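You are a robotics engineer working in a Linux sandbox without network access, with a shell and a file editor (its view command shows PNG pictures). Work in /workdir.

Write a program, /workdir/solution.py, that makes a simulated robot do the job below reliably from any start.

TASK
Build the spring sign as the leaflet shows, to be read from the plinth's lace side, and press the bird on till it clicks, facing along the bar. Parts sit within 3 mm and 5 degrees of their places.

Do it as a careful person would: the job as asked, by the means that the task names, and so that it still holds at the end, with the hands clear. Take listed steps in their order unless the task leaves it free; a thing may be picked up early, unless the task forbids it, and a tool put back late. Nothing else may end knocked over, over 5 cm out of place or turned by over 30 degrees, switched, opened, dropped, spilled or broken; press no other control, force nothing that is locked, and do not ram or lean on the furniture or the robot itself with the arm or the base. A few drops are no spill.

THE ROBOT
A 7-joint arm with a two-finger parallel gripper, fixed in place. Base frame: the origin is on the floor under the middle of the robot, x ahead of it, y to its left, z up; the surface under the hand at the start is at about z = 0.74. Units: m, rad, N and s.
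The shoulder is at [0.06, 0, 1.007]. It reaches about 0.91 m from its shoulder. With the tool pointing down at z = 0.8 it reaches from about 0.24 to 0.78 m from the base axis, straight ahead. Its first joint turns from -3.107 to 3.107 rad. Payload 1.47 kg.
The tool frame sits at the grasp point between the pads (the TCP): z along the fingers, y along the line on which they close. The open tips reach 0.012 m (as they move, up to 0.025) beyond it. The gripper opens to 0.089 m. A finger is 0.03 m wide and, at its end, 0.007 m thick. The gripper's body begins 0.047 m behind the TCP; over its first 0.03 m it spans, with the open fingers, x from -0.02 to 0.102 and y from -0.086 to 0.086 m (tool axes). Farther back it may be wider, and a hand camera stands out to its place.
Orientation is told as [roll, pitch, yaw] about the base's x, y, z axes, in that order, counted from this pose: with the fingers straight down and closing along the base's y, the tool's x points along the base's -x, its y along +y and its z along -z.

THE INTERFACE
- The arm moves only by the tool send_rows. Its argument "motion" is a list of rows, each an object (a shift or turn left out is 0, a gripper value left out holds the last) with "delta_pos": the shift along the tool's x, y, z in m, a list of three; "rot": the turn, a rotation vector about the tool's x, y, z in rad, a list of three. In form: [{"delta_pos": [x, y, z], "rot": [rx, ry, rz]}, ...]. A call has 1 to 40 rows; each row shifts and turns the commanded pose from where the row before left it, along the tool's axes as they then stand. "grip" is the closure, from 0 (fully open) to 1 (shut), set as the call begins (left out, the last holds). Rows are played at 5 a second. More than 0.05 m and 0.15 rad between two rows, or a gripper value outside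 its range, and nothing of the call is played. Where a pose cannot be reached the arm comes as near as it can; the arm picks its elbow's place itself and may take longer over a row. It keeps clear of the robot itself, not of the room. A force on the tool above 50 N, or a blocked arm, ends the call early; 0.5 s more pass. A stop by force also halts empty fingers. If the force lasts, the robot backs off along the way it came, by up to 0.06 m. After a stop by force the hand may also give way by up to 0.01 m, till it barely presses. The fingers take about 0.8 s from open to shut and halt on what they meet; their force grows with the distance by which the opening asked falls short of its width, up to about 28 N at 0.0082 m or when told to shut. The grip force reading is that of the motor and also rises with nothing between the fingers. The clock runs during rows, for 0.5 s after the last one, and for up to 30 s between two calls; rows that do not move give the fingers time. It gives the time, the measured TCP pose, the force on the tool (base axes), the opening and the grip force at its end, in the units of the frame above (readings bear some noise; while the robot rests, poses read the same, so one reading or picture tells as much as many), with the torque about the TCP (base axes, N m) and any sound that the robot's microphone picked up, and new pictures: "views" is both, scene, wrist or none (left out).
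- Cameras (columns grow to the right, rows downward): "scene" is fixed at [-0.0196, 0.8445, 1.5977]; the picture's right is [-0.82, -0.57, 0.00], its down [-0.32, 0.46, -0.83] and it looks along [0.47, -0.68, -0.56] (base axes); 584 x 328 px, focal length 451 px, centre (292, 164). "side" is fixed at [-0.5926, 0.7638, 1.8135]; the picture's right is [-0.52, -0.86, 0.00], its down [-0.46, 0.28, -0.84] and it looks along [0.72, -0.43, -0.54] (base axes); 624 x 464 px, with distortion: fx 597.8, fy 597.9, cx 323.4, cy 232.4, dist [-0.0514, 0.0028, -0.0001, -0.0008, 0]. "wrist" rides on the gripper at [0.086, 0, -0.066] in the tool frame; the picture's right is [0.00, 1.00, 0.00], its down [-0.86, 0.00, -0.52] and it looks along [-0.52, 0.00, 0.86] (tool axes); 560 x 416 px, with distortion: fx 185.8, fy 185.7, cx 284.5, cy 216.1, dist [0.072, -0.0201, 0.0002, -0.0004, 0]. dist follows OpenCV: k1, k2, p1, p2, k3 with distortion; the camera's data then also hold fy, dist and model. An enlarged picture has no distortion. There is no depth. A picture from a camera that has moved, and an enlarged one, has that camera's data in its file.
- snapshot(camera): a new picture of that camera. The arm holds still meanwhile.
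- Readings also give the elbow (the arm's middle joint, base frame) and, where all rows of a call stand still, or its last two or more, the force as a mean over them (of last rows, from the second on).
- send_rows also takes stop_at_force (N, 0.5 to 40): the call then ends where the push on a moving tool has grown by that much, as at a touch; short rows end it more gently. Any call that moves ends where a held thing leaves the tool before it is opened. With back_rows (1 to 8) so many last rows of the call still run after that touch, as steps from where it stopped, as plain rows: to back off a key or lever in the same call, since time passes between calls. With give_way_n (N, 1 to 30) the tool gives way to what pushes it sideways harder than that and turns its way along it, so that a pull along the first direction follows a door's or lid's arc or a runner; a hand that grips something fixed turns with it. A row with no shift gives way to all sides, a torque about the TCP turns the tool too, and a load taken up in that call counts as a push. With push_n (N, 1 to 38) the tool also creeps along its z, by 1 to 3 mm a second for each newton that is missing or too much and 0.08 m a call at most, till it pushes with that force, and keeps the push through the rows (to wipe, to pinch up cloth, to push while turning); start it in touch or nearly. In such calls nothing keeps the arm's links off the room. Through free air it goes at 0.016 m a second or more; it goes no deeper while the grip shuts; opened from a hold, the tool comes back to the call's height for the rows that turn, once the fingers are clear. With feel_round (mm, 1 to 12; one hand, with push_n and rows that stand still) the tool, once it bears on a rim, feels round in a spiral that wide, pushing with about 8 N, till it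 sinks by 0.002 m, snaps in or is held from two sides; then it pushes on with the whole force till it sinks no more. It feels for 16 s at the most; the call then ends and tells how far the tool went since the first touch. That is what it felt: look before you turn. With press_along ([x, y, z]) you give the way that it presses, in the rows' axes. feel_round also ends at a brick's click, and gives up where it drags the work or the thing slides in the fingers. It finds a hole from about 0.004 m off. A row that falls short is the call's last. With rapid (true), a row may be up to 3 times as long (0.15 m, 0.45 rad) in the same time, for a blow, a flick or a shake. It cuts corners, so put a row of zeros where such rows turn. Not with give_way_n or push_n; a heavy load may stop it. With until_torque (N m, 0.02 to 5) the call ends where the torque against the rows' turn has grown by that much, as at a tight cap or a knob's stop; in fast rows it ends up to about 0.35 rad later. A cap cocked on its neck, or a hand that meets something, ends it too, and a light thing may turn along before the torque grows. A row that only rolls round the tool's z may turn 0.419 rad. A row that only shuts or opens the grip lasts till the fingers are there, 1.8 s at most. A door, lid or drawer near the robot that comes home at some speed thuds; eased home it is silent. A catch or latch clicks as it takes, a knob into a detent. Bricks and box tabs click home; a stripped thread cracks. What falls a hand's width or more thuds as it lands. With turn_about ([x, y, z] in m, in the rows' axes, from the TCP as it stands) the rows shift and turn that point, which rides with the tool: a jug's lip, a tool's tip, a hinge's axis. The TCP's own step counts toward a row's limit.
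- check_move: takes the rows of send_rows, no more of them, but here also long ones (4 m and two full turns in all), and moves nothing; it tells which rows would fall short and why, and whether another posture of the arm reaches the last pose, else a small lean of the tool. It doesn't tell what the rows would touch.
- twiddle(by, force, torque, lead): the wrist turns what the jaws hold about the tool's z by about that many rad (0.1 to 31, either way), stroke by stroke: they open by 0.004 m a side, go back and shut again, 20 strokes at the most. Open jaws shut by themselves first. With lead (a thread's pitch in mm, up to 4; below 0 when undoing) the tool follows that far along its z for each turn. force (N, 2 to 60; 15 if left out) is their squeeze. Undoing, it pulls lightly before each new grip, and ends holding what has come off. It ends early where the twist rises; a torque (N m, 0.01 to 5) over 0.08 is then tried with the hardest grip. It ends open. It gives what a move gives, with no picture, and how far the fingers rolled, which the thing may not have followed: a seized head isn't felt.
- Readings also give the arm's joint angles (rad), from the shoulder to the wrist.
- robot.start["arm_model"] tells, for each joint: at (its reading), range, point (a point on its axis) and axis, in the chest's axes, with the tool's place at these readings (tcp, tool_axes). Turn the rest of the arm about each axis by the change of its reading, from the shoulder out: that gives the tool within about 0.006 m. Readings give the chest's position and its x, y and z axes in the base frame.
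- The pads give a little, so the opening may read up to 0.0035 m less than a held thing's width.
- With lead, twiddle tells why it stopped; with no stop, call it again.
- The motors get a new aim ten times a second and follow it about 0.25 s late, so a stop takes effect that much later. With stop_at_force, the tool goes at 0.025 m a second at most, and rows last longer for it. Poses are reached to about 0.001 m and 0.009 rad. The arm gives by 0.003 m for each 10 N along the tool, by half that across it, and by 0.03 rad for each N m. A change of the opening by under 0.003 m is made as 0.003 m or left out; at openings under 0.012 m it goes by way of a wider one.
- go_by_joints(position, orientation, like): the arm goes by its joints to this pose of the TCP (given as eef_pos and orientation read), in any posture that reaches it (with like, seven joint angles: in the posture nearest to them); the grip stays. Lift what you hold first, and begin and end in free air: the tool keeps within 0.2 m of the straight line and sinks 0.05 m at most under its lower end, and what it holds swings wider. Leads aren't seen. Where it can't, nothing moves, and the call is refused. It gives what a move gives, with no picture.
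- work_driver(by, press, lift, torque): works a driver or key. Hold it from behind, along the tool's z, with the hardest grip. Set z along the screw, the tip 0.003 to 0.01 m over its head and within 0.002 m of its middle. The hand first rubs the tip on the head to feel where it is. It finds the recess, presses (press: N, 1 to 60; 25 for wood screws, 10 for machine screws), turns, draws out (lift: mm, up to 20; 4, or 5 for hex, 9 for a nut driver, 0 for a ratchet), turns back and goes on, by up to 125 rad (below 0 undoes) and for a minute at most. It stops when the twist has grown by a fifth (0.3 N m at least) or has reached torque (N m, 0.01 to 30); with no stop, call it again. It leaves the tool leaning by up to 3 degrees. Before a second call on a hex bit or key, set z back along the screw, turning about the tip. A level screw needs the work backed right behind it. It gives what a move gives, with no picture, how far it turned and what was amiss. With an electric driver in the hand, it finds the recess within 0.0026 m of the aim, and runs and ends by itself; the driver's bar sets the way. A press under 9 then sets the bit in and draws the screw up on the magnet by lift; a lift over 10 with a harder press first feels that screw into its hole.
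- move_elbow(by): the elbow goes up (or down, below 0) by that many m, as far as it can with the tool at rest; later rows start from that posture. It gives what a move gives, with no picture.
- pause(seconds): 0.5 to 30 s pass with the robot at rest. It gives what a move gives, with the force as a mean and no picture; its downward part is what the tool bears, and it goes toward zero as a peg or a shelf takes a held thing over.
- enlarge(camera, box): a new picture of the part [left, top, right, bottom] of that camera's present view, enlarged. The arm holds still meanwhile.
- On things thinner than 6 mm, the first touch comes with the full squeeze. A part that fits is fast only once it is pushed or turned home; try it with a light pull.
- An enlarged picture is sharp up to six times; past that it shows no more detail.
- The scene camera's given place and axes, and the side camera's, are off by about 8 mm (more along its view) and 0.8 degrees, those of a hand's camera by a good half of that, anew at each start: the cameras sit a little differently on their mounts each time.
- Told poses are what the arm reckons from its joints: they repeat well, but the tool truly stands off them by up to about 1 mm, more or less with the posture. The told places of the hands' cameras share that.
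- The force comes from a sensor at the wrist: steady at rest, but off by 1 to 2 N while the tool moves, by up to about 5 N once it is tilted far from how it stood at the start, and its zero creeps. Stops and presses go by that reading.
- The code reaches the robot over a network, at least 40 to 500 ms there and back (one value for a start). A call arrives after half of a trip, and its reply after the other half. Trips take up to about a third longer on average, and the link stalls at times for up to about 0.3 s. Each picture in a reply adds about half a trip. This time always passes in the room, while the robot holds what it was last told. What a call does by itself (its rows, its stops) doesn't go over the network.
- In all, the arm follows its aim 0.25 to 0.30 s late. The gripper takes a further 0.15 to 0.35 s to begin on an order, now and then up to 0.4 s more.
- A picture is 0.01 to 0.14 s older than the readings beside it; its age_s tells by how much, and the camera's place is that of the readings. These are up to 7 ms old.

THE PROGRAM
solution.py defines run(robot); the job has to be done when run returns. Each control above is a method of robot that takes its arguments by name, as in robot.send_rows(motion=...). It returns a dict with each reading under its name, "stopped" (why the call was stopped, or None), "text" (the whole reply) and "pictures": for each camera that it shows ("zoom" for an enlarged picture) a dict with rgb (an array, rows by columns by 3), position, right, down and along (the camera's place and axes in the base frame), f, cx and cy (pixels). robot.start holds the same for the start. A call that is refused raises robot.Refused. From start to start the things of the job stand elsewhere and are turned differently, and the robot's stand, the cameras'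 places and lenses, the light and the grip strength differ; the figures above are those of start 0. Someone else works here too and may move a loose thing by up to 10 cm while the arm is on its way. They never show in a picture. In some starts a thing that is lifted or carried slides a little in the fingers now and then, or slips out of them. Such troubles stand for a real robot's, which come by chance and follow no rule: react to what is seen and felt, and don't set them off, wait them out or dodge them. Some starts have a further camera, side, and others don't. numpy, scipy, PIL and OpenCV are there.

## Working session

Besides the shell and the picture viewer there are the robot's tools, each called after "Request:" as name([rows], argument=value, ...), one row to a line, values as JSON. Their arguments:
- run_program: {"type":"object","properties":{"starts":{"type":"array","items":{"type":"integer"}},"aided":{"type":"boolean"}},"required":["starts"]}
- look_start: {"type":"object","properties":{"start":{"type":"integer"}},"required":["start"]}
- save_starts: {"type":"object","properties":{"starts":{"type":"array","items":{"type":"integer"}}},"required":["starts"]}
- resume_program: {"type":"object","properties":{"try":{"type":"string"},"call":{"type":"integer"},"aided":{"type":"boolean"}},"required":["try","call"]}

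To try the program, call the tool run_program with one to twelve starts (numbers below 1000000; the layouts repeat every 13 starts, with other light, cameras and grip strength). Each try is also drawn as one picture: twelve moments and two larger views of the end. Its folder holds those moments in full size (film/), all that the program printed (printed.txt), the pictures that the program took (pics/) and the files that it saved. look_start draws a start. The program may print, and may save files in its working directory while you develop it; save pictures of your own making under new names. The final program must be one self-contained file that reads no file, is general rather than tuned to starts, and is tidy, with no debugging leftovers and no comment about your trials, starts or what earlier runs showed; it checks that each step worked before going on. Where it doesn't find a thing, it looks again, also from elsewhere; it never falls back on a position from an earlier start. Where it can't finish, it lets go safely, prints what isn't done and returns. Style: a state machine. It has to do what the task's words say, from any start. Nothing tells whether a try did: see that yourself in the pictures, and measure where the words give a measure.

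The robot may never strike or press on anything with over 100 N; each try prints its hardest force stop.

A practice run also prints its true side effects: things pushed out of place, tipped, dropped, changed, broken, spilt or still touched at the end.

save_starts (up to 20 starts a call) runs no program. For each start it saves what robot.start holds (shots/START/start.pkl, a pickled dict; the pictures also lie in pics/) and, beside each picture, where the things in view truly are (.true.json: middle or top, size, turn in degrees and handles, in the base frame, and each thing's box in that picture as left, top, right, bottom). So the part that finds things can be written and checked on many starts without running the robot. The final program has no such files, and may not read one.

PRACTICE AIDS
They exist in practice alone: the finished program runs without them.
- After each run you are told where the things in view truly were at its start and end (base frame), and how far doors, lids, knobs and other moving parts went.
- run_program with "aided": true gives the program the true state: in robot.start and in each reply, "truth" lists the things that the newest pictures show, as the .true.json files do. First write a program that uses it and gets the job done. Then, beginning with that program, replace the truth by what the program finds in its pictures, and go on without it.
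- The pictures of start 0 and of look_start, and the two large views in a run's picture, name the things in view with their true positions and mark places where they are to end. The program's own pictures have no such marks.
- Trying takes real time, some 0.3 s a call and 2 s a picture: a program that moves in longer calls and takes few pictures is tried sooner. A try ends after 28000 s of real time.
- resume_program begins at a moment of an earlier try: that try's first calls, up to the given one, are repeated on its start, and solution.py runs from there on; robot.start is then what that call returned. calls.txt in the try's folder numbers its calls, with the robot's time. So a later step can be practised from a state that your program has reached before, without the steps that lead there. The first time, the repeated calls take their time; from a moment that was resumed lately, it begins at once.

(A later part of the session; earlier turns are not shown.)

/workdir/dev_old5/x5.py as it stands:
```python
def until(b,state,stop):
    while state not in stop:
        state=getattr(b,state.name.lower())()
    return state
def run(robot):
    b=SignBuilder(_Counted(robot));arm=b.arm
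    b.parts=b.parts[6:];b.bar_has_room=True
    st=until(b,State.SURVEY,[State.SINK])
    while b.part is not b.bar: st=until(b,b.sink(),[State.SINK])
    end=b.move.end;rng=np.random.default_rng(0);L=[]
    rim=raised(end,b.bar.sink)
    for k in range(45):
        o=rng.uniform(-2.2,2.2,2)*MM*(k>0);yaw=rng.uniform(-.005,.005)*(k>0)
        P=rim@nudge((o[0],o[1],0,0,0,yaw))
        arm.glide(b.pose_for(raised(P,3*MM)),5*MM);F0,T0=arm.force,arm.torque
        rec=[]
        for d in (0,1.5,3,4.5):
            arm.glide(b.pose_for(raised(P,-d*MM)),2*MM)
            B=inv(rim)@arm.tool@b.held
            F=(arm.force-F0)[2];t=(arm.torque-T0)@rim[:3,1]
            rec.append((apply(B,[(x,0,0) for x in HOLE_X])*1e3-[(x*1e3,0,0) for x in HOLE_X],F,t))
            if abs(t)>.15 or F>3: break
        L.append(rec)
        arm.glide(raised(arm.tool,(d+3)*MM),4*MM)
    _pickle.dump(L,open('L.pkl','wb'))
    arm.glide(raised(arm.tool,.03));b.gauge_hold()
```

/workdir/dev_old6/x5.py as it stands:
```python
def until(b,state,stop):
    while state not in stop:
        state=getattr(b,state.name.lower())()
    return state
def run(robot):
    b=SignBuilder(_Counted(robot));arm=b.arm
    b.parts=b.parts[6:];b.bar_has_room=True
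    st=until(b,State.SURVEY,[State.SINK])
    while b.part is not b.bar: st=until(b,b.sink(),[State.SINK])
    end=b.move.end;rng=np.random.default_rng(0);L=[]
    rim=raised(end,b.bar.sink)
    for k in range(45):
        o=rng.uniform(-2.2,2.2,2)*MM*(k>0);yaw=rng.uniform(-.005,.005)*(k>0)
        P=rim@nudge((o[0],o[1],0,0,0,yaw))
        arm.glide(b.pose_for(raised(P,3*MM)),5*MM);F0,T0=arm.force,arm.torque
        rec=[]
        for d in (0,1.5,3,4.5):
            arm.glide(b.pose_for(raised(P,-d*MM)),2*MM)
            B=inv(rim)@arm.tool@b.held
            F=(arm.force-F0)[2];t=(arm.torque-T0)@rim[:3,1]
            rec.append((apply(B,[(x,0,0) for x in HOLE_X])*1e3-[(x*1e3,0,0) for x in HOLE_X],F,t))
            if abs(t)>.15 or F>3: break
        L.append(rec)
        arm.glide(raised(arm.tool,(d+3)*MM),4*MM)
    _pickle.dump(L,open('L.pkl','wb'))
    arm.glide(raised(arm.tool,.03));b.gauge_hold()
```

```bash
cd /workdir && sed -n 1,380p dev/h_machine.py
```

```text
# ---------------------------------------------------------------- the state machine

class State(Enum):
    SURVEY = "find the plinth and the table"
    CALIBRATE = "measure the camera's mount and find the lace side"
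    TAKE_STOCK = "see where every thing is now"
    CHOOSE = "choose the next part in the leaflet's order"
    LOCATE = "look at that part closely"
    PLAN = "choose a grasp, and where to leave the part"
    CLEAR = "choose a neighbour to take out of the way"
    DRAG = "draw a part that can't be grasped into the open"
    APPROACH = "go over the part and see that it is still there"
    GRIP = "take the part and lift it"
    CARRY = "bring the part over where it is to go"
    SET_DOWN = "put the part on the table"
    LINE_UP = "line the part up over its place"
    STRAIGHTEN = "straighten a part that sits askew in its place"
    HOOK_ON = "get both ends of the bar over the posts"
    SINK = "lower the part into its place"
    PRESS_ON = "press the bird on till it clicks"
    BACK_OUT = "lift the part off a rim, to try again"
    LET_GO = "open and draw back"
    VERIFY = "see that the part sits in its place"
    INSPECT = "look the whole sign over"
    RECOVER = "get clear after trouble"
    FINISH = "let go, draw back and tell what is left"


OVERVIEW = [(0.46, 0.27), (0.66, 0.17), (0.66, -0.17), (0.46, -0.27), (0.46, 0.0)]
OVERVIEW_HEIGHT = 1.04
NEARLY_KNOWN = np.array([1.5 * MM, 1.5 * MM, 0.3 * MM, 0.001, 0.001, 0.02])
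NEARLY_SEATED = np.array([2 * MM, 0.5 * MM, 3 * MM, 0.05, 0.05, 0.05])
AIMS = 1.3 * MM * np.array([(0, 0), (0, 0), (1, 0), (-1, 0), (0, 1), (0, -1),
                            (1.5, 1.5), (-1.5, -1.5), (1.5, -1.5), (-1.5, 1.5)])
HARDEST_PRESS = 38
FRESH_STARTS = (State.TAKE_STOCK, State.PLAN, State.RECOVER)
PATIENCE = 30    # so many fresh starts may go by before one more part is fitted


def station(x, y):
    """A tool pose high over the table, with the camera looking straight down."""
    return within_reach(frame((x, y, OVERVIEW_HEIGHT), tool_axes(0, 0.54)))


class SignBuilder:
    """Each state is a method that does one step, checks it, and gives the next state."""

    def __init__(self, robot):
        self.arm = Arm(robot)
        self.plinth = Thing("plinth", PLINTH, [])
        self.leaflet = Thing("leaflet", LEAFLET, ["white"], heart=(0, 0.03, 0.045))
        self.holder = Thing("post holder", HOLDER, ["brown"], likenesses=HALF_TURNS)
        self.letters = [letter_part(name, slot) for slot, name in enumerate(LETTERS)]
        self.posts = [post_part("left post", 0), post_part("right post", 1)]
        self.bar = bar_part()
        self.bird = bird_part(self.bar)
        self.parts = [*self.letters, *self.posts, self.bar, self.bird]
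        self.things = [self.plinth, self.leaflet, self.bar, self.holder, *self.letters, *self.posts, self.bird]
        self.level, self.table, self.views = TABLE_LEVEL, None, []
        self.part = self.move = self.held = self.idle_force = self.lost_at = None
        self.calibrated = self.stock_taken = self.bar_has_room = False
        self.tries = self.most_fitted = self.overviews = self.sinkings = self.bar_shifts = 0
        self.inspected, self.doubted, self.drags, self.cleared, self.dead_ends = [], set(), [], [], []

    def run(self, state=State.SURVEY):
        while state is not State.FINISH and self.tries < PATIENCE:
            note("state", self, state)
            self.tries += state in FRESH_STARTS
            try:
                state = getattr(self, state.name.lower())()
            except Exception as trouble:    # whatever went wrong, the hand must end safe
                print(f"Trouble while trying to {state.value}: {trouble}")
                note("trouble", self, state.name, trouble, self.arm.tool)
                state = State.RECOVER
            if len(self.fitted()) > self.most_fitted:
                self.most_fitted, self.tries = len(self.fitted()), 0
                self.drags, self.cleared, self.dead_ends, self.lost_at = [], [], [], None
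        self.finish()

    def fitted(self):
        return [part for part in self.parts if part.fitted]

    def next_part(self):
        return next((part for part in self.parts if not part.fitted), None)

    # ---- moving

    def bodies(self, *but):
        return [thing.body for thing in self.things if thing.pose is not None and thing not in but]

    def bodies_near(self, part):
        return [thing.body for thing in self.fitted() if apart(thing.pose, part.pose)[0] < 0.15]

    def ways_to(self, goal, headroom):
        """The clear ways to the pose, and those of them that the joints can follow."""
        arm, holding = self.arm, self.held is not None
        ways = list(routes(arm, goal, self.bodies(self.part) if holding else self.bodies(), self.level + headroom,
                           (self.part.shape, self.held) if holding else None))
        return ways, (way for way in ways if arm.kinematics.can_follow(way, arm.joints))

    def unwind(self):
        """Go high over the near side of the table, and bring the joints back to their usual posture there."""
        ways, smooth = self.ways_to(station(*OVERVIEW[-1]), 0.15)
        if ways:
            self.arm.follow(next(smooth, ways[0]))
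            self.arm.unwind()
        note("unwound", self, self.arm.joints)

    def travel(self, goal, headroom=0.1):
        """Go to the pose over the things on the table."""
        arm = self.arm
        way = next(self.ways_to(goal, headroom)[1], None)
        if way is None or self.held is None and arm.twist()[0] > 2:
            self.unwind()
            way = next(self.ways_to(goal, headroom)[1], None)
        if way is None:
            raise Trouble("no clear way")
        note("from", self)
        arm.follow(way)
        arm.elbow_up()
        note("went", self, goal)
        if self.held is not None:
            self.part.pose = arm.tool @ self.held
        if apart(arm.tool, goal)[0] > 12 * MM or apart(arm.tool, goal)[1] > 0.1:
            raise Trouble("the arm fell short")

    def open_wide(self):
        if self.held is None and self.arm.opening < FULL_OPENING - 5 * MM:
            self.arm.open_to(FULL_OPENING)

    def pose_for(self, end):
        """The tool's pose that puts the held part at that pose."""
        return end @ inv(self.held)

    def place_of(self, part):
        return self.plinth.pose @ part.place

    def seat_for(self, part):
        """Where the part can go in now: at its place, but for the bird, which follows the bar's peg."""
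        place = self.place_of(part)
        return frame(apply(self.bar.pose, BAR_HEIGHT * UP), place[:3, :3]) if part is self.bird else place

    def is_lodged(self, part):
        """Whether the part is in its hole or on its peg, straight or not."""
        x, y, z = apply(inv(self.place_of(part)), part.pose[:3, 3])
        return np.hypot(x, y) < 10 * MM and abs(z) < 0.6 * part.sink and lean_of(part.pose) < 0.2

    def sits_well(self, part):
        """Whether the part is straight and fully home.  In a slot or hole, which has no play, the sides count less."""
        place = min((self.place_of(part) @ turn for turn in part.likenesses), key=lambda T: apart(T, part.pose)[1])
        off = apply(part.pose, part.shape.middle) - apply(place, part.shape.middle)
        straight = lean_of(part.pose) < 1.6 * DEG if part in self.posts else apart(place, part.pose)[1] < 4 * DEG
        if part in self.letters + self.posts:
            return straight and np.hypot(*off[:2]) < 5 * MM and off[2] < 2.5 * MM
        return straight and np.linalg.norm(off) < 2.7 * MM and (part is self.bar or self.arm.clicks > 0)

    # ---- looking

    def overview(self):
        """Whole pictures of the table from high above it, from somewhat other places each time."""
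        shift = 0.04 * (self.overviews > 0) * rot((0, 0, 2.4 * self.overviews)) @ X_AXIS
        self.overviews, self.views = self.overviews + 1, []
        self.open_wide()
        stations = [station(*(spot + shift[:2])) for spot in OVERVIEW]
        for tool, gap in zip(stations, box_gaps(*hand_boxes(stations, FULL_OPENING), self.bodies())):
            with suppress(Trouble):
                self.travel(raised(tool, 0.1 * (gap < 30 * MM)), 0.15)
                self.views.append(self.arm.look())
        if len(self.views) < 3:
            raise Trouble("too few views of the table")

    def close_view(self, shape, pose, hiders, direction, margin=25 * MM):
        """An enlarged picture of the shape from about that direction, past the hiders; None if there is none."""
        tool = viewpoint(self.arm, shape, pose, unit(direction), self.bodies(), self.level + 0.11, hiders)
        if tool is None:
            return None
        self.travel(tool)
        return self.look_at(shape, pose, margin)

    def views_from_front(self, shape, pose, hiders):
        self.open_wide()
        ways = [self.plinth.pose[:3, :3] @ (side, -0.7, 1) for side in (0.6, -0.6)]
        views = [self.close_view(shape, pose, hiders, way) or self.close_view(shape, pose, [], way) for way in ways]
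        if not any(views):
            raise Trouble("no view from the front")
        return [view for view in views if view]

    def look_at(self, shape, pose, margin=8 * MM):
        return self.arm.look(apply(pose, shape.box_corners(margin)))

    def look_closely(self, part, pose, margin=8 * MM):
        """Enlarged pictures of the part at that pose, and of its details."""
        return [self.look_at(shape, pose, margin) for shape in (part.shape, *part.details)]

    def shows(self, thing, views):
        """How well the thing shows in the views where it is believed to be."""
        heart = apply(thing.pose, thing.heart)
        return likeness(thing, thing.pose, windows_at(thing, heart, views, self.bodies(thing)))

    def find(self, thing, views, faint=False):
        """Look for the thing in the views.  Gives its lead over any other way that it might lie.

        With faint, a mere trace of it counts too.
        """
        guess = thing.pose
        if thing in self.parts:
            thing.pose = self.place_of(thing)
            if (self.shows(thing, views) > 0.3 and self.measure_seat(thing, views) > 0.7
                    and self.shows(thing, views) > 0.45):
                return 1.0
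        thing.pose = None
        if thing in self.posts and self.find_in_holder(thing, views):
            return 1.0
        found = search(thing, views, self.bodies(), self.table, guess, self.hope if faint else lambda point: 1.0)
        if not found or found[0][0] < (0.002 if faint else 0.25):
            return 0.0
        best, thing.pose, _ = found[0]
        rivals = [score for score, pose, _ in found if not same_pose(thing, thing.pose, pose, 0.01, 0.5)]
        return best - max(rivals, default=0)

    def hope(self, point):
        """How likely a lost part is at the point: most so where it fell, not where a close look showed nothing."""
        if any(np.linalg.norm(point - spot) < 50 * MM for spot in self.dead_ends):
            return 0.0
        return 1.0 if self.lost_at is None else 1 / (1 + (np.linalg.norm((point - self.lost_at)[:2]) / 0.12) ** 2)

    def find_in_holder(self, post, views):
        if self.holder.pose is None:
            return False
        taken = [other.pose for other in self.posts if other.pose is not None]
        for seat in sorted((self.holder.pose @ seat for seat in HOLDER_SEATS), key=lambda T: np.hypot(*T[:2, 3])):
            if all(apart(seat, pose)[0] > 15 * MM for pose in taken):
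                post.pose, support = fit(POST, seat, views, ON_TABLE * (0.3, 0.3, 1, 10, 10, 0.001),
                                         others=self.bodies(post))
                if support > 0.4 and self.shows(post, views) > 0.35:
                    return True
        post.pose = None
        return False

    def move_plinth(self, pose):
        """Take that as the plinth's pose; what is fitted goes along with it."""
        for thing in self.fitted():
            thing.pose = pose @ inv(self.plinth.pose) @ thing.pose
        self.plinth.pose = pose

    def track_plinth(self, views, least=0.6):
        """Correct the plinth's pose by the views, if they show it well.  False if it has less than that support."""
        guesses = [self.plinth.pose @ frame((x * MM, y * MM, 0)) for x in (0, 4, -4) for y in (0, 4, -4)]
        posts = self.posts if all(post.fitted for post in self.posts) else []
        pose, support = fit_from(PLINTH_AND_POSTS if posts else PLINTH, guesses, views,
                                 NEARLY_KNOWN * (2, 2, 1, 1, 1, 1), 0.8, others=self.bodies(self.plinth, *posts))
        note("base", self, support, inv(self.plinth.pose) @ pose)
        if support > 0.6:
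            self.move_plinth(pose)
        return support > least

    def gauge_hold(self):
        """Measure how the part sits in the fingers.  Gives the pictures, or None if they don't tell."""
        part, tool = self.part, self.arm.tool
        if self.arm.opening < 5 * MM:
            raise Trouble(f"the {part.name} isn't between the fingers")
        views = self.look_closely(part, tool @ self.held, 12 * MM)
        note("data", self, "hold", views, self.held)
        pose, support = fit_held(part, self.held, views, self.bodies_near(part))
        note("hold", self, views[-1], pose, support)
        if support < (0.35 if same_pose(part, pose, tool @ self.held, 2 * MM, 0.02) else 0.5):
            return None
        self.held, part.pose = inv(tool) @ pose, pose
        return views

    def measure_seat(self, part, views):
        """Take the part to be at its place, or proud or leaning there, and measure it.  Gives the support."""
        place = self.place_of(part)
        root = raised(place, PLINTH_TOP - HOLE_DEPTH - part.place[2, 3])
        guesses = [raised(place, share * part.sink) for share in (0, 0.25, 0.5, 0.75, 1)]
        guesses += [root @ turned(x * DEG, y * DEG) @ inv(root) @ place
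                    for x, y in product((0, 2.3, -2.3), repeat=2) if x or y]
        doubt = NEARLY_SEATED * (1, 4 if part is self.bird else 1, 1, 1, 1, 0.001 if part.shape is POST else 1)
        part.pose, support = fit_from(part.shape, guesses, views, doubt, 0.8, others=self.bodies(part),
                                      pivot=None if part is self.bird else root)
        return support

    def has_gone(self, thing, view):
        """Whether the view shows that the thing is no longer where it was."""
        hidden = view.covered(self.bodies(thing)) | ~view.clear_of_hand
        shown = np.concatenate([view.mask(colour)[(view.outline(prisms, thing.pose) > 0) & ~hidden]
                                for colour, prisms in thing.painted.items()])
        return (len(shown) > 200 and shown.mean() < 0.25
                and fit(*thing.body, [view], NEARLY_KNOWN, others=self.bodies(thing))[1] < 0.5)

    # ---- the states: getting to know the table

    def survey(self):
        self.overview()
        self.arm.camera.balance(np.vstack([view.raw for view in self.views]))
        score, self.plinth.pose = find_plinth(self.views, self.level)
        if score < 0.3:
            raise Trouble("the plinth doesn't show")
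        self.table = Table(self.views, self.level)
        self.find(self.leaflet, self.views)
        return State.CALIBRATE

    def calibrate(self):
        camera, views, mount = self.arm.camera, [], self.arm.camera.mount
        top = apply(self.plinth.pose, PLINTH_TOP * UP)
        along = wrap(2 * (yaw_of(self.plinth.pose) - bearing_of(top) + np.pi / 2)) / 2 + bearing_of(top) - np.pi / 2
        for turn, tilt, slant, distance in ((-1.2, 0, 0.55, 0.3), (0, 0, 0.3, 0.26), (0.5, 0.5, 0, 0.28),
                                            (1.57, 0.6, -0.25, 0.27), (2.64, -0.3, 0.6, 0.3), (3.14, 0, 0.3, 0.26)):
            axes = tool_axes(along + turn, tilt)
            eye = top + distance * rot((0, 0, along + turn)) @ rot((0, slant, 0)) @ UP
            with suppress(Trouble):
                self.travel(within_reach(frame(eye - axes @ camera.mount[:3, 3], axes)), 0.15)
                views.append(self.look_at(*self.plinth.body, 15 * MM))
        if len(views) < 4:
            raise Trouble("too few views of the plinth")
        pose, support = fit_mount(self.plinth.pose, views)
        shares = [lace_share(pose @ turn, views + self.views) for turn in HALF_TURNS]
        note("calibrated", self, support, shares, pose)
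        if support < 0.85 or shares == [None, None]:
            camera.mount = mount
            raise Trouble("the views of the plinth don't agree")
        self.plinth.pose = pose @ HALF_TURNS[np.argmax([0.3 if share is None else share for share in shares])]
        self.level = self.table.level = pose[2, 3]
        self.leaflet.pose, self.calibrated = None, True
        return State.TAKE_STOCK

    def take_stock(self):
        if not self.views:
            self.overview()
        views, self.views = self.views, []
        note("data", self, "stock", views, None)
        if not self.track_plinth(views):
            self.refind_plinth(views)
        loose = [thing for thing in self.things[1:] if not thing.fitted]
        for thing in loose:
            if thing.pose is not None and self.shows(thing, views) < 0.4:
                thing.pose = None
        for thing in loose[self.leaflet.pose is not None:]:
            self.find(thing, views)
            note("found", self, thing, 0)
        wanted = self.next_part()
        if wanted is not None and wanted.pose is None:
            self.find(wanted, views, faint=True)
            note("faint", self, wanted.pose)
        self.stock_taken = True
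        return State.CHOOSE

    def plinth_guesses(self, views):
        """Where a plinth that was moved may be: by its slots, or by the letters that stand in them."""
        pose = find_plinth(views, self.level)[1]
        yield min((pose @ turn for turn in HALF_TURNS), key=lambda T: apart(T, self.plinth.pose)[1])
        shelf = copy(self.table)
        shelf.level += PLINTH_TOP - SLOT_DEPTH
        for part in [part for part in self.letters if part.fitted]:
            for _, pose, _ in search(part, views, [], shelf)[:1]:
                for turn in np.array([0, 2, -2, 4, -4]) * DEG:
                    yield flat_frame(*pose[:2, 3], shelf.level, yaw_of(pose) + turn) @ inv(part.place)

    def refind_plinth(self, views):
        known = self.plinth.pose
        for guess in self.plinth_guesses(views):
            self.move_plinth(guess)
            self.move_plinth(fit(PLINTH, guess, views, ON_TABLE, (6, 4, 3, 2), [p.body for p in self.fitted()])[0])
            if self.track_plinth(views) and all(self.shows(p, views) > 0.2 for p in self.letters if p.fitted):
                return
            self.move_plinth(known)
        raise Trouble("the plinth doesn't show")

    # ---- the states: taking a part

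    def choose(self):
        part = self.part = self.next_part()
        if part in (self.bar, None) and self.inspected != self.fitted():
            return State.INSPECT
        if part is None:
            return State.FINISH
        if not self.bar_has_room and self.bar.pose is not None:
            self.bar_has_room = self.bar_shifts > 2 or self.plan_room_for_bar() is None
```

```bash
cd /workdir && sed -n 380,728p dev/h_machine.py
```

```text
            self.bar_has_room = self.bar_shifts > 2 or self.plan_room_for_bar() is None
            if not self.bar_has_room:
                part = self.part = self.bar
                self.bar_shifts += 1
        if part.pose is None:
            return State.TAKE_STOCK
        return State.VERIFY if self.is_lodged(part) else State.LOCATE

    def plan_room_for_bar(self):
        """A move of the bar away from the plinth, if the letters would bar the way to it later."""
        later = [(part.shape, self.plinth.pose @ part.place) for part in self.letters + self.posts]
        later += self.bodies(self.bar, *self.letters, *self.posts)
        return plan_shift(self.bar, self.bodies(self.bar), later, self.table, self.arm.kinematics)

    def locate(self):
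        part, views = self.part, []
        self.open_wide()
        inward = unit((SHOULDER - part.pose[:3, 3]) * (1, 1, 0))
        face = part.pose[:3, 1] * np.sign(part.pose[:3, 1] @ inward)
        upright = lean_of(part.pose) < 0.3 and part.shape is not POST
        for turn in (-40, 40, 140, -140):
            direction = rot((0, 0, turn * DEG)) @ (face if upright else inward) * 0.8 + UP
            view = self.close_view(*part.body, self.bodies(part), direction)
            views += [view] * (view is not None)
            if len(views) < 2:
                continue
            note("data", self, "locate", views, part.pose)
            spot, lead = apply(part.pose, part.heart), self.find(part, views)
            note("located", self, views, lead)
            if part.pose is None:
                self.dead_ends.append(spot)
                return State.TAKE_STOCK
            if lead > 0.06:
                break
        return State.VERIFY if self.is_lodged(part) else State.PLAN

    def plan(self):
        part, lodged = self.part, self.is_lodged(self.part)
        if part is self.bar and not self.bar_has_room:
            self.move = self.plan_room_for_bar()
            self.bar_has_room = self.move is None
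            note("planned", self)
            return State.APPROACH if self.move else State.CHOOSE
        self.move = plan_move(part, self.seat_for(part), self.bodies(part), self.table, self.arm.kinematics, lodged)
        note("planned", self)
        if self.move or lodged:
            return State.APPROACH if self.move else State.VERIFY
        return State.CLEAR

    def in_the_way(self):
        """The loose parts that keep the hand from the part, or that lie against it if drawing it out has failed."""
        part = self.part
        loose = [other for other in self.parts if other is not part and other.pose is not None and not other.fitted]
        move = plan_move(part, self.seat_for(part), self.bodies(part, *loose), self.table, self.arm.kinematics)
        if move:
            tools = [raised(tool, share * LIFT) for share in (0, 0.5, 1, 2)
                     for tool in [move.start @ move.grasp.entry] + [move.end @ move.grasp.tool] * move.final]
            gaps = [box_gaps(*hand_boxes(tools, move.grasp.opening), [other.body]).min() - 5 * MM for other in loose]
        else:
            gaps = [gap_to(*part.body, [other.body]) - FAR_APART * (len(self.drags) % 3 == 2) for other in loose]
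        return [loose[k] for k in np.argsort(gaps) if gaps[k] < 0]

    def clear(self):
        for other in self.in_the_way():
            if self.cleared.count(other) < 2:
                self.move = plan_clearing(other, self.bodies(other), self.table, self.arm.kinematics)
                if self.move:
                    self.part = other
                    self.cleared.append(other)
                    note("planned", self)
                    return State.APPROACH
        return State.DRAG

    def drag(self):
        arm, part = self.arm, self.part
        plan = plan_drag(part, self.bodies(part), self.table, arm.kinematics, self.drags)
        if plan is None:
            self.drags.append(np.zeros(3))
            raise Trouble(f"the {part.name} is out of the hand's reach")
        tool, shift = plan
        self.drags.append(shift)
        note("drag", self, tool, shift / MM)
        arm.open_to(0)
        self.travel(raised(tool, LIFT))
        arm.settle(raised(tool, 12 * MM), tolerance=MM)
        if not arm.touch(raised(tool, -12 * MM), 2, 2 * MM):
            raise Trouble(f"the fingertips didn't meet the {part.name}")
        note("touched", self, inv(tool) @ arm.tool, arm.force)
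        arm.press(5, rows=4)
        start = arm.tool
        note("touched", self, inv(tool) @ arm.tool, arm.force)
        arm.wipe(shift, 5)
        note("dragged", self, frame(arm.tool[:3, 3] - start[:3, 3]), arm.force, arm.stopped)
        part.pose = shifted(part.pose, (arm.tool - start)[:3, 3] * (1, 1, 0))
        arm.glide(raised(arm.tool, LIFT), 10 * MM)
        return State.LOCATE

    def approach(self):
        part, move = self.part, self.move
        self.travel(shifted(move.start @ move.grasp.entry, (LIFT + 10 * MM) * way_in(move.start @ move.grasp.tool)))
        views = self.look_closely(part, move.start)
        note("data", self, "hover", views, move.start)
        part.pose, support = fit(part.shape, move.start, views, NEARLY_KNOWN, others=self.bodies(part))
        note("hover", self, views[0], part.pose, support)
        unmoved = same_pose(part, part.pose, move.start, 2 * MM, 0.04) and self.shows(part, views[:1]) > 0.5
        if support < (0.45 if unmoved else 0.7):
            part.pose = None
            part.distrust(move.grasp)
            raise Trouble(f"the {part.name} isn't where it was")
        wide = self.arm.look()
        note("data", self, "wide", [wide], None)
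        for thing in (self.bar, self.holder, self.bird, *self.letters):
            near = thing.pose is not None and apart(thing.pose, part.pose)[0] < 0.15 + thing.shape.radius
            if near and not thing.fitted and (thing, part) not in self.doubted and self.has_gone(thing, wide):
                self.doubted.add((thing, part))
                raise Trouble(f"the {thing.name} isn't where it was")
        return State.GRIP

    def grip(self):
        arm, part, grasp = self.arm, self.part, self.move.grasp
        entry = part.pose @ grasp.entry
        arm.open_to(grasp.opening)
        arm.settle(shifted(entry, LIFT * way_in(part.pose @ grasp.tool)))
        if arm.touch(entry, 5, 5 * MM):
            part.distrust(grasp)
            raise Trouble(f"the hand met something on its way down to the {part.name}")
        arm.settle(entry)
        arm.open_to(0)
        note("closed", self, entry)
        if abs(arm.opening - grasp.width) > 4 * MM:
            part.distrust(grasp)
            raise Trouble(f"the fingers didn't close on the {part.name} as they should")
        self.held = inv(arm.tool) @ part.pose if grasp.entry is grasp.tool else inv(grasp.tool)
        self.sinkings = 0
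        if self.move.final and self.is_lodged(part):
            return State.STRAIGHTEN
        arm.glide(raised(arm.tool, LIFT), 10 * MM)
        if not self.gauge_hold():
            part.distrust(grasp)
            self.move.end, self.move.final = self.move.start, False
        return State.CARRY

    # ---- the states: leaving a part

    def aim_at(self, place):
        """End the move at the place, turned the way that was planned."""
        move = self.move
        move.end = min((place @ turn for turn in self.part.likenesses), key=lambda T: apart(T, move.end)[1])

    def carry(self):
        part, move, bodies = self.part, self.move, self.bodies(self.part)
        if move.final:
            self.aim_at(self.seat_for(part))
        if plan_leaving(move.grasp, self.held, [move.end], bodies, self.level, self.arm.kinematics) is None:
            self.plan_aside()
        goal = self.pose_for(self.lookout())
        self.travel(goal, 0.1 if apart(self.arm.tool, goal)[0] > 0.1 else 0.02)
        return State.LINE_UP if move.final else State.SET_DOWN

    def lookout(self):
        """Where the held part waits over its goal, so that the camera sees both."""
        part, move = self.part, self.move
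        above = raised(move.end, 25 * MM + part.sink * move.final)
        if part is self.bar and move.final:
            return shifted(above, 50 * MM * (above @ inv(self.held))[:3, 0] - 80 * MM * self.plinth.pose[:3, 1])
        return above

    def plan_aside(self):
        """Change the move, so that the held part is put on the table at another spot, or else back."""
        part, move = self.part, self.move
        bodies = self.bodies(part) + [(part.shape, move.end)] * (not move.final)
        end = plan_leaving(move.grasp, self.held, rest_poses(part, part.rests, bodies, self.table), bodies,
                           self.level, self.arm.kinematics)
        note("aside", self, end)
        move.end, move.final = move.start if end is None else end, False

    def set_down(self):
        arm, end = self.arm, self.move.end
        self.gauge_hold()
        arm.settle(self.pose_for(raised(end, 20 * MM)), tolerance=MM)
        touched = arm.touch(raised(arm.tool, -45 * MM), 2.5, 2.5 * MM)
        note("sunk", self, end)
        if not touched:
            raise Trouble(f"the {self.part.name} didn't meet the table")
        return State.LET_GO

    def line_up(self):
        arm, part, move = self.arm, self.part, self.move
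        views = self.gauge_hold()
        if views is None:
            self.plan_aside()
            return State.CARRY
        if part is self.bird:
            self.track_bar()
            arm.clicks = 0
        elif not self.track_plinth(views[:1], 0.35):
            raise Trouble("the plinth isn't where it was")
        self.aim_at(self.seat_for(part))
        if part is self.bar:
            arm.glide(self.pose_for(raised(move.end, part.sink + 25 * MM)))
        offset = np.r_[AIMS[self.sinkings], part.sink + (4 if part is self.bar else 7) * MM]
        above = shifted(move.end, self.plinth.pose[:3, :3] @ offset)
        arm.settle(self.pose_for(above), self.held[None, :3, 3])
        note("lined", self, views[0], above)
        self.idle_force = arm.force
        return State.HOOK_ON if part is self.bar else State.SINK

    def straighten(self):
        self.idle_force = self.arm.force
        self.aim_at(self.place_of(self.part))
        self.arm.settle(self.pose_for(raised(self.move.end, self.proud_by() + MM)), self.held[None, :3, 3], 0.8 * MM)
        note("sunk", self, self.move.end)
        return State.SINK

    def track_bar(self):
        views = self.look_closely(self.bar, self.bar.pose)
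        pose, support = fit(*self.bar.body, views, NEARLY_KNOWN * (2, 2, 2, 1, 1, 1), others=self.bodies(self.bar))
        note("bar", self, support, inv(self.bar.pose) @ pose)
        note("pic", self, views[1], (BAR, pose))
        if support < 0.6:
            raise Trouble("the bar isn't where it was")
        self.bar.pose = pose

    def proud_by(self):
        """How far the held part is above its place."""
        return (self.arm.tool @ self.held)[2, 3] - self.move.end[2, 3]

    def hook_on(self):
        arm, idle_torque = self.arm, self.arm.torque
        for _ in range(6):
            arm.glide(raised(arm.tool, -1.7 * MM))
            if np.linalg.norm(arm.torque - idle_torque) > 0.25 or arm.force[2] - self.idle_force[2] > 4:
                note("sunk", self, self.move.end)
                return State.BACK_OUT
        return State.SINK

    def sink(self):
        arm, part = self.arm, self.part
        touched = arm.touch(raised(arm.tool, -self.proud_by() - 11 * MM), 5)
        note("sunk", self, self.move.end)
        slack = (7 if part.shape is POST else 3) * MM
        if touched and self.proud_by() > (slack if part is self.bird else 1.5 * MM):
            arm.press(8)
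            note("felt", self, self.move.end)
        if touched and self.proud_by() > slack and part not in (self.bar, self.bird):
            arm.press(8, feel_round=3)
            note("felt", self, self.move.end)
        if not touched or self.proud_by() > slack:
            return State.BACK_OUT
        if part is self.bird:
            return State.PRESS_ON
        arm.ease_off(self.upright(), self.idle_force)
        return State.LET_GO

    def upright(self):
        """The tool's pose with the held part at the end of its move."""
        return self.pose_for(self.move.end)

    def back_out(self):
        self.arm.glide(raised(self.arm.tool, self.part.sink + 25 * MM - self.proud_by()), 5 * MM)
        self.sinkings += 1
        if self.sinkings == len(AIMS):
            self.plan_aside()
        return State.CARRY

    def press_on(self):
        arm = self.arm
        for _ in range(25):
            if arm.clicks or arm.force[2] - self.idle_force[2] > HARDEST_PRESS:
                break
            arm.bear_down(self.upright(), 3 * MM)
            note("pushed", self, self.move.end)
        arm.ease_off(self.upright(), self.idle_force)
        note("eased", self, self.move.end)
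        return State.LET_GO

    def let_go(self):
        arm = self.arm
        self.held, self.part.pose = None, self.move.end
        arm.open_to(self.move.grasp.opening)
        arm.glide(raised(arm.tool, LIFT + 10 * MM), 10 * MM)
        return State.CHOOSE if self.stock_taken else State.TAKE_STOCK

    def verify(self):
        part = self.part
        views = self.views_from_front(*part.body, self.bodies(part))
        self.track_plinth(views)
        note("data", self, "verify", views, None)
        support = self.measure_seat(part, views)
        note("verified", self, views, support, part, self.place_of(part))
        part.fitted = support > 0.45 and self.sits_well(part)
        if part.fitted or support > 0.55:
            return State.CHOOSE if part.fitted else State.PLAN
        part.pose = None
        return State.TAKE_STOCK

    # ---- the states: trouble, and the end

    def inspect(self):
        views = self.views_from_front(PLINTH_AND_POSTS, self.plinth.pose, [])
        self.track_plinth(views)
        note("data", self, "inspect", views, None)
        bearers = self.posts * self.bar.fitted + [self.bar] * self.bird.fitted
        for part in [part for part in self.fitted() if part not in bearers]:
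            pose, support = part.pose, self.measure_seat(part, views)
            note("verified", self, [], support, part, self.place_of(part))
            sound, part.pose = support > 0.45 and self.sits_well(part), pose
            if not sound and (part, self.most_fitted) not in self.doubted:
                self.doubted.add((part, self.most_fitted))
                self.part = part
                return State.VERIFY
        self.inspected = self.fitted()
        return State.CHOOSE

    def recover(self):
        arm = self.arm
        self.views, self.stock_taken = [], False
        arm.wait(1.0)
        if self.held is not None and arm.opening < 5 * MM:
            self.held, self.part.pose, self.lost_at = None, None, arm.tool[:3, 3]
        if self.held is None and 5 * MM < arm.opening < FULL_OPENING - 5 * MM:
            arm.open_to(max(arm.opening + 12 * MM, self.move.grasp.opening))
        rise = max(self.level + 0.2 - arm.tool[2, 3], 0.03) if self.held is None else 0.03
        arm.glide(within_reach(raised(arm.tool, rise)), 10 * MM)
        if self.held is not None:
            self.gauge_hold()
            self.plan_aside()
            return State.CARRY
        return State.TAKE_STOCK if self.calibrated else State.SURVEY

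    def finish(self):
        arm = self.arm
        if self.held is not None:
            with suppress(Exception):
                self.plan_aside()
                self.carry()
            with suppress(Exception):
                arm.touch(raised(arm.tool, self.level - arm.tool[2, 3]), 3)
            self.held = None
            with suppress(Exception):
                arm.open_to(self.move.grasp.opening)
        with suppress(Exception):
            self.travel(station(*OVERVIEW[-1]), 0.15)
        missing = [part.name for part in self.parts if not part.fitted]
        print("Not done: " + ", ".join(missing) + "." if missing else "The sign is built.")


def run(robot):
    SignBuilder(robot).run()
```

```bash
cd /workdir && cat dev/x5.py && cat dev/f_arm.py && ls runs | tail -5 && ls runs/040* | head
```

```text
import random as _r
_r.seed()
_grip=SignBuilder.grip;_follow=Arm.follow;_done=set();_armed=[None]
def _drop(self,b,rows):
    note('inject',b,self.tool)
    _follow(self,rows,grip=float(np.clip(1-(self.opening+.006)/FULL_OPENING,0,1)))
    self.open_to(0)
    raise Trouble('injected')
def grip(self):
    far=np.hypot(*(self.part.pose[:2,3]-SHOULDER[:2]))>.7 and self.part is not self.bar
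    state=_grip(self);n=self.part.name
    if state is State.CARRY and n not in _done and _r.random()<(.9 if far else .1):
        _done.add(n)
        _armed[0]=(self,_r.randint(0,4))
    return state
def follow(self,poses,**o):
    if _armed[0] is None: return _follow(self,poses,**o)
    (b,k),_armed[0]=_armed[0],None
    k=min(k,len(poses)//2)
    if k: _follow(self,poses[:k])
    _drop(self,b,poses[k:k+1]*2)
SignBuilder.grip=grip;Arm.follow=follow
# ---------------------------------------------------------------- the arm

FINGERS_DOWN = np.diag([-1.0, 1.0, -1.0])
SHOULDER = np.array([0.06, 0.0, 1.007])
WRIST_REACH = 0.642
WRIST_HALF = np.array([0.09, 0.05, 0.055])


def tool_axes(heading, tilt=0.0):
    """The tool's axes with the camera toward the heading and the fingers tilted that way."""
    return rot((0, 0, heading + np.pi)) @ FINGERS_DOWN @ rot((0, tilt, 0))


def lean_and_heading(tool):
    """The level turn that leans the tool from straight down, and its heading without that lean."""
    z = tool[:3, 2]
    lean = unit(np.cross(-UP, z)) * np.arccos(np.clip(-z[2], -1, 1))
    return lean, yaw_of(rot(-lean) @ tool[:3, :3])


def bearing_of(point):
    return np.arctan2(point[..., 1] - SHOULDER[1], point[..., 0] - SHOULDER[0])


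def wrist_links(tools):
    """For each tool pose, about where the wrist's link lies (a frame) and how far its joint is from the shoulder."""
    z = tools[:, :3, 2]
    root = tools[:, :3, 3] - 0.247 * z
    inward = 0.85 * unit((SHOULDER - root) * (1, 1, 0)) - 0.5 * UP
    side = unit(inward - (inward * z).sum(1, keepdims=True) * z)
    links = np.tile(np.eye(4), (len(tools), 1, 1))
    links[:, :3] = np.stack([side, np.cross(z, side), z, root + 0.038 * side], -1)
    return links, np.linalg.norm(root + 0.076 * side - SHOULDER, axis=1)


class Kinematics:
    """The arm's joints, from the model that the robot gives."""

    def __init__(self, start):
        model, axes, origin = start["arm_model"], np.array(start["chest axes"]).T, start["chest position"]
        self.zero, self.range = np.array(model["at"]), np.array(model["range"])
        self.points, self.axes = np.array(model["point"]) @ axes.T + origin, unit(np.array(model["axis"]) @ axes.T)
        self.tool = frame(axes @ model["tcp"] + origin,
                          Rotation.from_matrix(axes @ np.array(model["tool_axes"]).T).as_matrix())

    def forward(self, joints):
        T, points, axes = np.eye(4), [], []
        for point, axis, angle in zip(self.points, self.axes, joints - self.zero):
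            points.append(apply(T, point))
            axes.append(T[:3, :3] @ axis)
            R = rot(axis * angle)
            T = T @ frame(point - R @ point, R)
        return T @ self.tool, np.array(points), np.array(axes)

    def elbow(self, joints):
        return self.forward(joints)[1][3]

    def solve(self, tool, joints):
        """Joint angles near the given ones that reach the pose, or None."""
        joints = np.array(joints, float)
        low, high = self.range[:, 0] + 0.04, self.range[:, 1] - 0.04
        for _ in range(60):
            T, points, axes = self.forward(joints)
            error = np.r_[tool[:3, 3] - T[:3, 3], 0.3 * rotvec(tool[:3, :3] @ T[:3, :3].T)]
            if np.linalg.norm(error) < 0.3 * MM:
                return joints
            J = np.r_[np.cross(axes, T[:3, 3] - points).T, 0.3 * axes.T]
            ease = np.where((joints < low + 0.01) | (joints > high - 0.01), 0.01, [1, 1, 0.3, 1, 1, 1, 1])
            step = ease * (J.T @ np.linalg.solve(J * ease @ J.T + 1e-4 * np.eye(6), error))
            joints = np.clip(joints + step * min(1, 0.3 / np.abs(step).max()), low, high)
        return None

    def posture(self, tool):
        """Joint angles for the pose with the elbow up, or None."""
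        bearing = bearing_of(tool[:3, 3])
        roll = wrap(bearing - lean_and_heading(tool)[1])
        return self.solve(tool, [bearing, 0.3, 0, 1.5, 0, 1.2, np.clip(roll, -2.9, 2.9)])

    def strain(self, tool):
        """How near the pose brings shoulder or wrist to flipping over, from 0 up; infinite if out of reach."""
        joints = self.posture(tool)
        return np.inf if joints is None else max(0.1 - joints[1], 0) + max(0.4 - joints[5], 0)

    def can_follow(self, poses, joints):
        for pose in poses:
            before, joints = joints, self.solve(pose, joints)
            if joints is None or np.abs(joints - before).max() > 0.7:
                return False
        return True


class Trouble(Exception):
    """A step didn't go as it should."""


class Arm:
    """The robot's calls, in terms of tool poses in the base frame."""

    def __init__(self, robot):
        self.robot, self.kinematics, self.clicks = robot, Kinematics(robot.start), 0
        self.take(robot.start)
        self.camera = Camera(robot.start["pictures"]["wrist"], self.tool)

    def take(self, reply):
        axes = Rotation.from_euler("xyz", reply["orientation"]).as_matrix() @ FINGERS_DOWN
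        self.tool, self.joints = frame(reply["eef_pos"], axes), np.array(reply["joint angles"])
        self.opening = reply["grip_width"]
        self.force, self.torque = np.array(reply["wrist_force"]), np.array(reply["wrist_torque"])
        self.stopped, self.told = reply.get("stopped") or "", reply.get("text", "")
        heard = [line for line in self.told.splitlines() if line.startswith("heard")]
        self.clicks += any(sound in line for line in heard for sound in ("snap", "click"))

    def send(self, rows, **options):
        """Play the rows.  Any stop is trouble, but for a touch that was asked for."""
        self.take(self.robot.send_rows(motion=rows, **options))
        if "left the tool" in self.stopped or self.stopped and not {"stop_at_force", "push_n"} & set(options):
            raise Trouble(self.stopped.split(";")[0])

    def follow(self, poses, **options):
        """Pass through the poses, a row for each, till a touch ends the move."""
        steps = [inv(a) @ b for a, b in zip([self.tool, *poses], poses)]
        rows = [{"delta_pos": step[:3, 3].tolist(), "rot": rotvec(step[:3, :3]).tolist()} for step in steps]
        for first in range(0, len(rows), 40):
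            self.send(rows[first:first + 40], **options)
            if self.stopped:
                break

    def glide(self, goal, pace=20 * MM, **options):
        """Go straight to the pose, by that much a row at most."""
        distance, angle = apart(self.tool, goal)
        count = int(max(distance / pace, angle / 0.1)) + 1
        self.follow([blend(self.tool, goal, (k + 1) / count) for k in range(count)], **options)

    def touch(self, goal, force, pace=4 * MM):
        """Go straight toward the pose.  True if the tool met something on the way."""
        self.glide(goal, pace, stop_at_force=force)
        return bool(self.stopped)

    def settle(self, goal, points=np.zeros((1, 3)), tolerance=0.5 * MM):
        """Correct the pose till those points of the tool are where the goal has them."""
        for attempt in range(6):
            miss = np.linalg.norm((apply(self.tool, points) - apply(goal, points)) * (1, 1, 0.3), axis=1).max()
            if miss < tolerance * (1 + 0.1 * attempt) and apart(self.tool, goal)[1] < 0.012:
                break
            self.glide(goal if attempt < 2 else blend(self.tool, goal, 0.6), 10 * MM)

    def open_to(self, opening):
        self.send([{}], grip=float(np.clip(1 - opening / FULL_OPENING, 0, 1)))

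    def wait(self, seconds=0.5):
        self.take(self.robot.pause(seconds=seconds))

    def twist(self):
        """How far the joints are from the usual posture for this pose, and that posture."""
        usual = self.kinematics.posture(self.tool)
        return (0.0, None) if usual is None else (np.abs(usual - self.joints)[:6].max(), usual)

    def elbow_up(self):
        """Bring the elbow back over the arm if it has swung out."""
        twist, usual = self.twist()
        if twist and np.linalg.norm(self.kinematics.elbow(usual) - self.kinematics.elbow(self.joints)) > 0.07:
            self.take(self.robot.move_elbow(by=0.3))

    def unwind(self):
        """In free air, bring all joints back to the usual posture."""
        self.elbow_up()
        twist, usual = self.twist()
        if twist > 0.4:
            angles = Rotation.from_matrix(self.tool[:3, :3] @ FINGERS_DOWN).as_euler("xyz")
            with suppress(self.robot.Refused):
                self.take(self.robot.go_by_joints(position=self.tool[:3, 3].tolist(), orientation=angles.tolist(),
                                                  like=usual.tolist()))
            self.wait()

    def press(self, force, rows=5, **options):
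        """Push straight down with that force."""
        self.send([{}] * rows, push_n=force, press_along=(-self.tool[2, :3]).tolist(), **options)

    def wipe(self, shift, force):
        """Draw the tool along by the shift while it pushes down, till it slides off or something stands in the way."""
        strokes, idle, height = int(np.linalg.norm(shift) / (20 * MM)) + 1, self.force, self.tool[2, 3]
        for _ in range(strokes):
            self.glide(shifted(self.tool, shift / strokes), 5 * MM, push_n=force,
                       press_along=(-self.tool[2, :3]).tolist())
            note("wiped", None, self.tool, self.force)
            if np.linalg.norm((self.force - idle)[:2]) > 2 * force or self.tool[2, 3] < height - 9 * MM:
                break

    def bear_down(self, upright, depth):
        """Aim that much deeper, and take back the sideways drift from the upright pose that a load brings."""
        self.glide(raised(upright, self.tool[2, 3] - depth - upright[2, 3]))

    def ease_off(self, upright, idle):
        """Draw back till the tool bears about the idle force again."""
        for _ in range(25):
            if self.force[2] - idle[2] < 2.5:
                break
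            self.bear_down(upright, -2.5 * MM)

    def look(self, points=None):
        """A picture from where the hand is: the whole view, or enlarged round the points."""
        size = self.camera.size
        corner, span = np.zeros(2), size
        if points is not None:
            U = np.clip(self.camera.pixels(self.tool, points), 0, size)
            span = size * np.clip(((np.ptp(U, axis=0) + 12) / size).max(), 1 / 5, 1)
            corner = np.clip((U.min(0) + U.max(0) - span) / 2, 0, size - span)
        reply = self.robot.enlarge(camera="wrist", box=[int(v) for v in (*corner, *(corner + span))])
        return View(reply["pictures"]["zoom"], self.tool, self.opening, self.camera)


040_start84
040_start85
040_start86
040_start89
040_start91
runs/040_start83:
calls.txt
d001_loc_S.jpg
d002_loc_S.jpg
d003_hover_S.jpg
d004_hold_S.jpg
d005_hold_S.jpg
d006_ver_S.jpg
d007_ver_S.jpg
d008_loc_P.jpg
```

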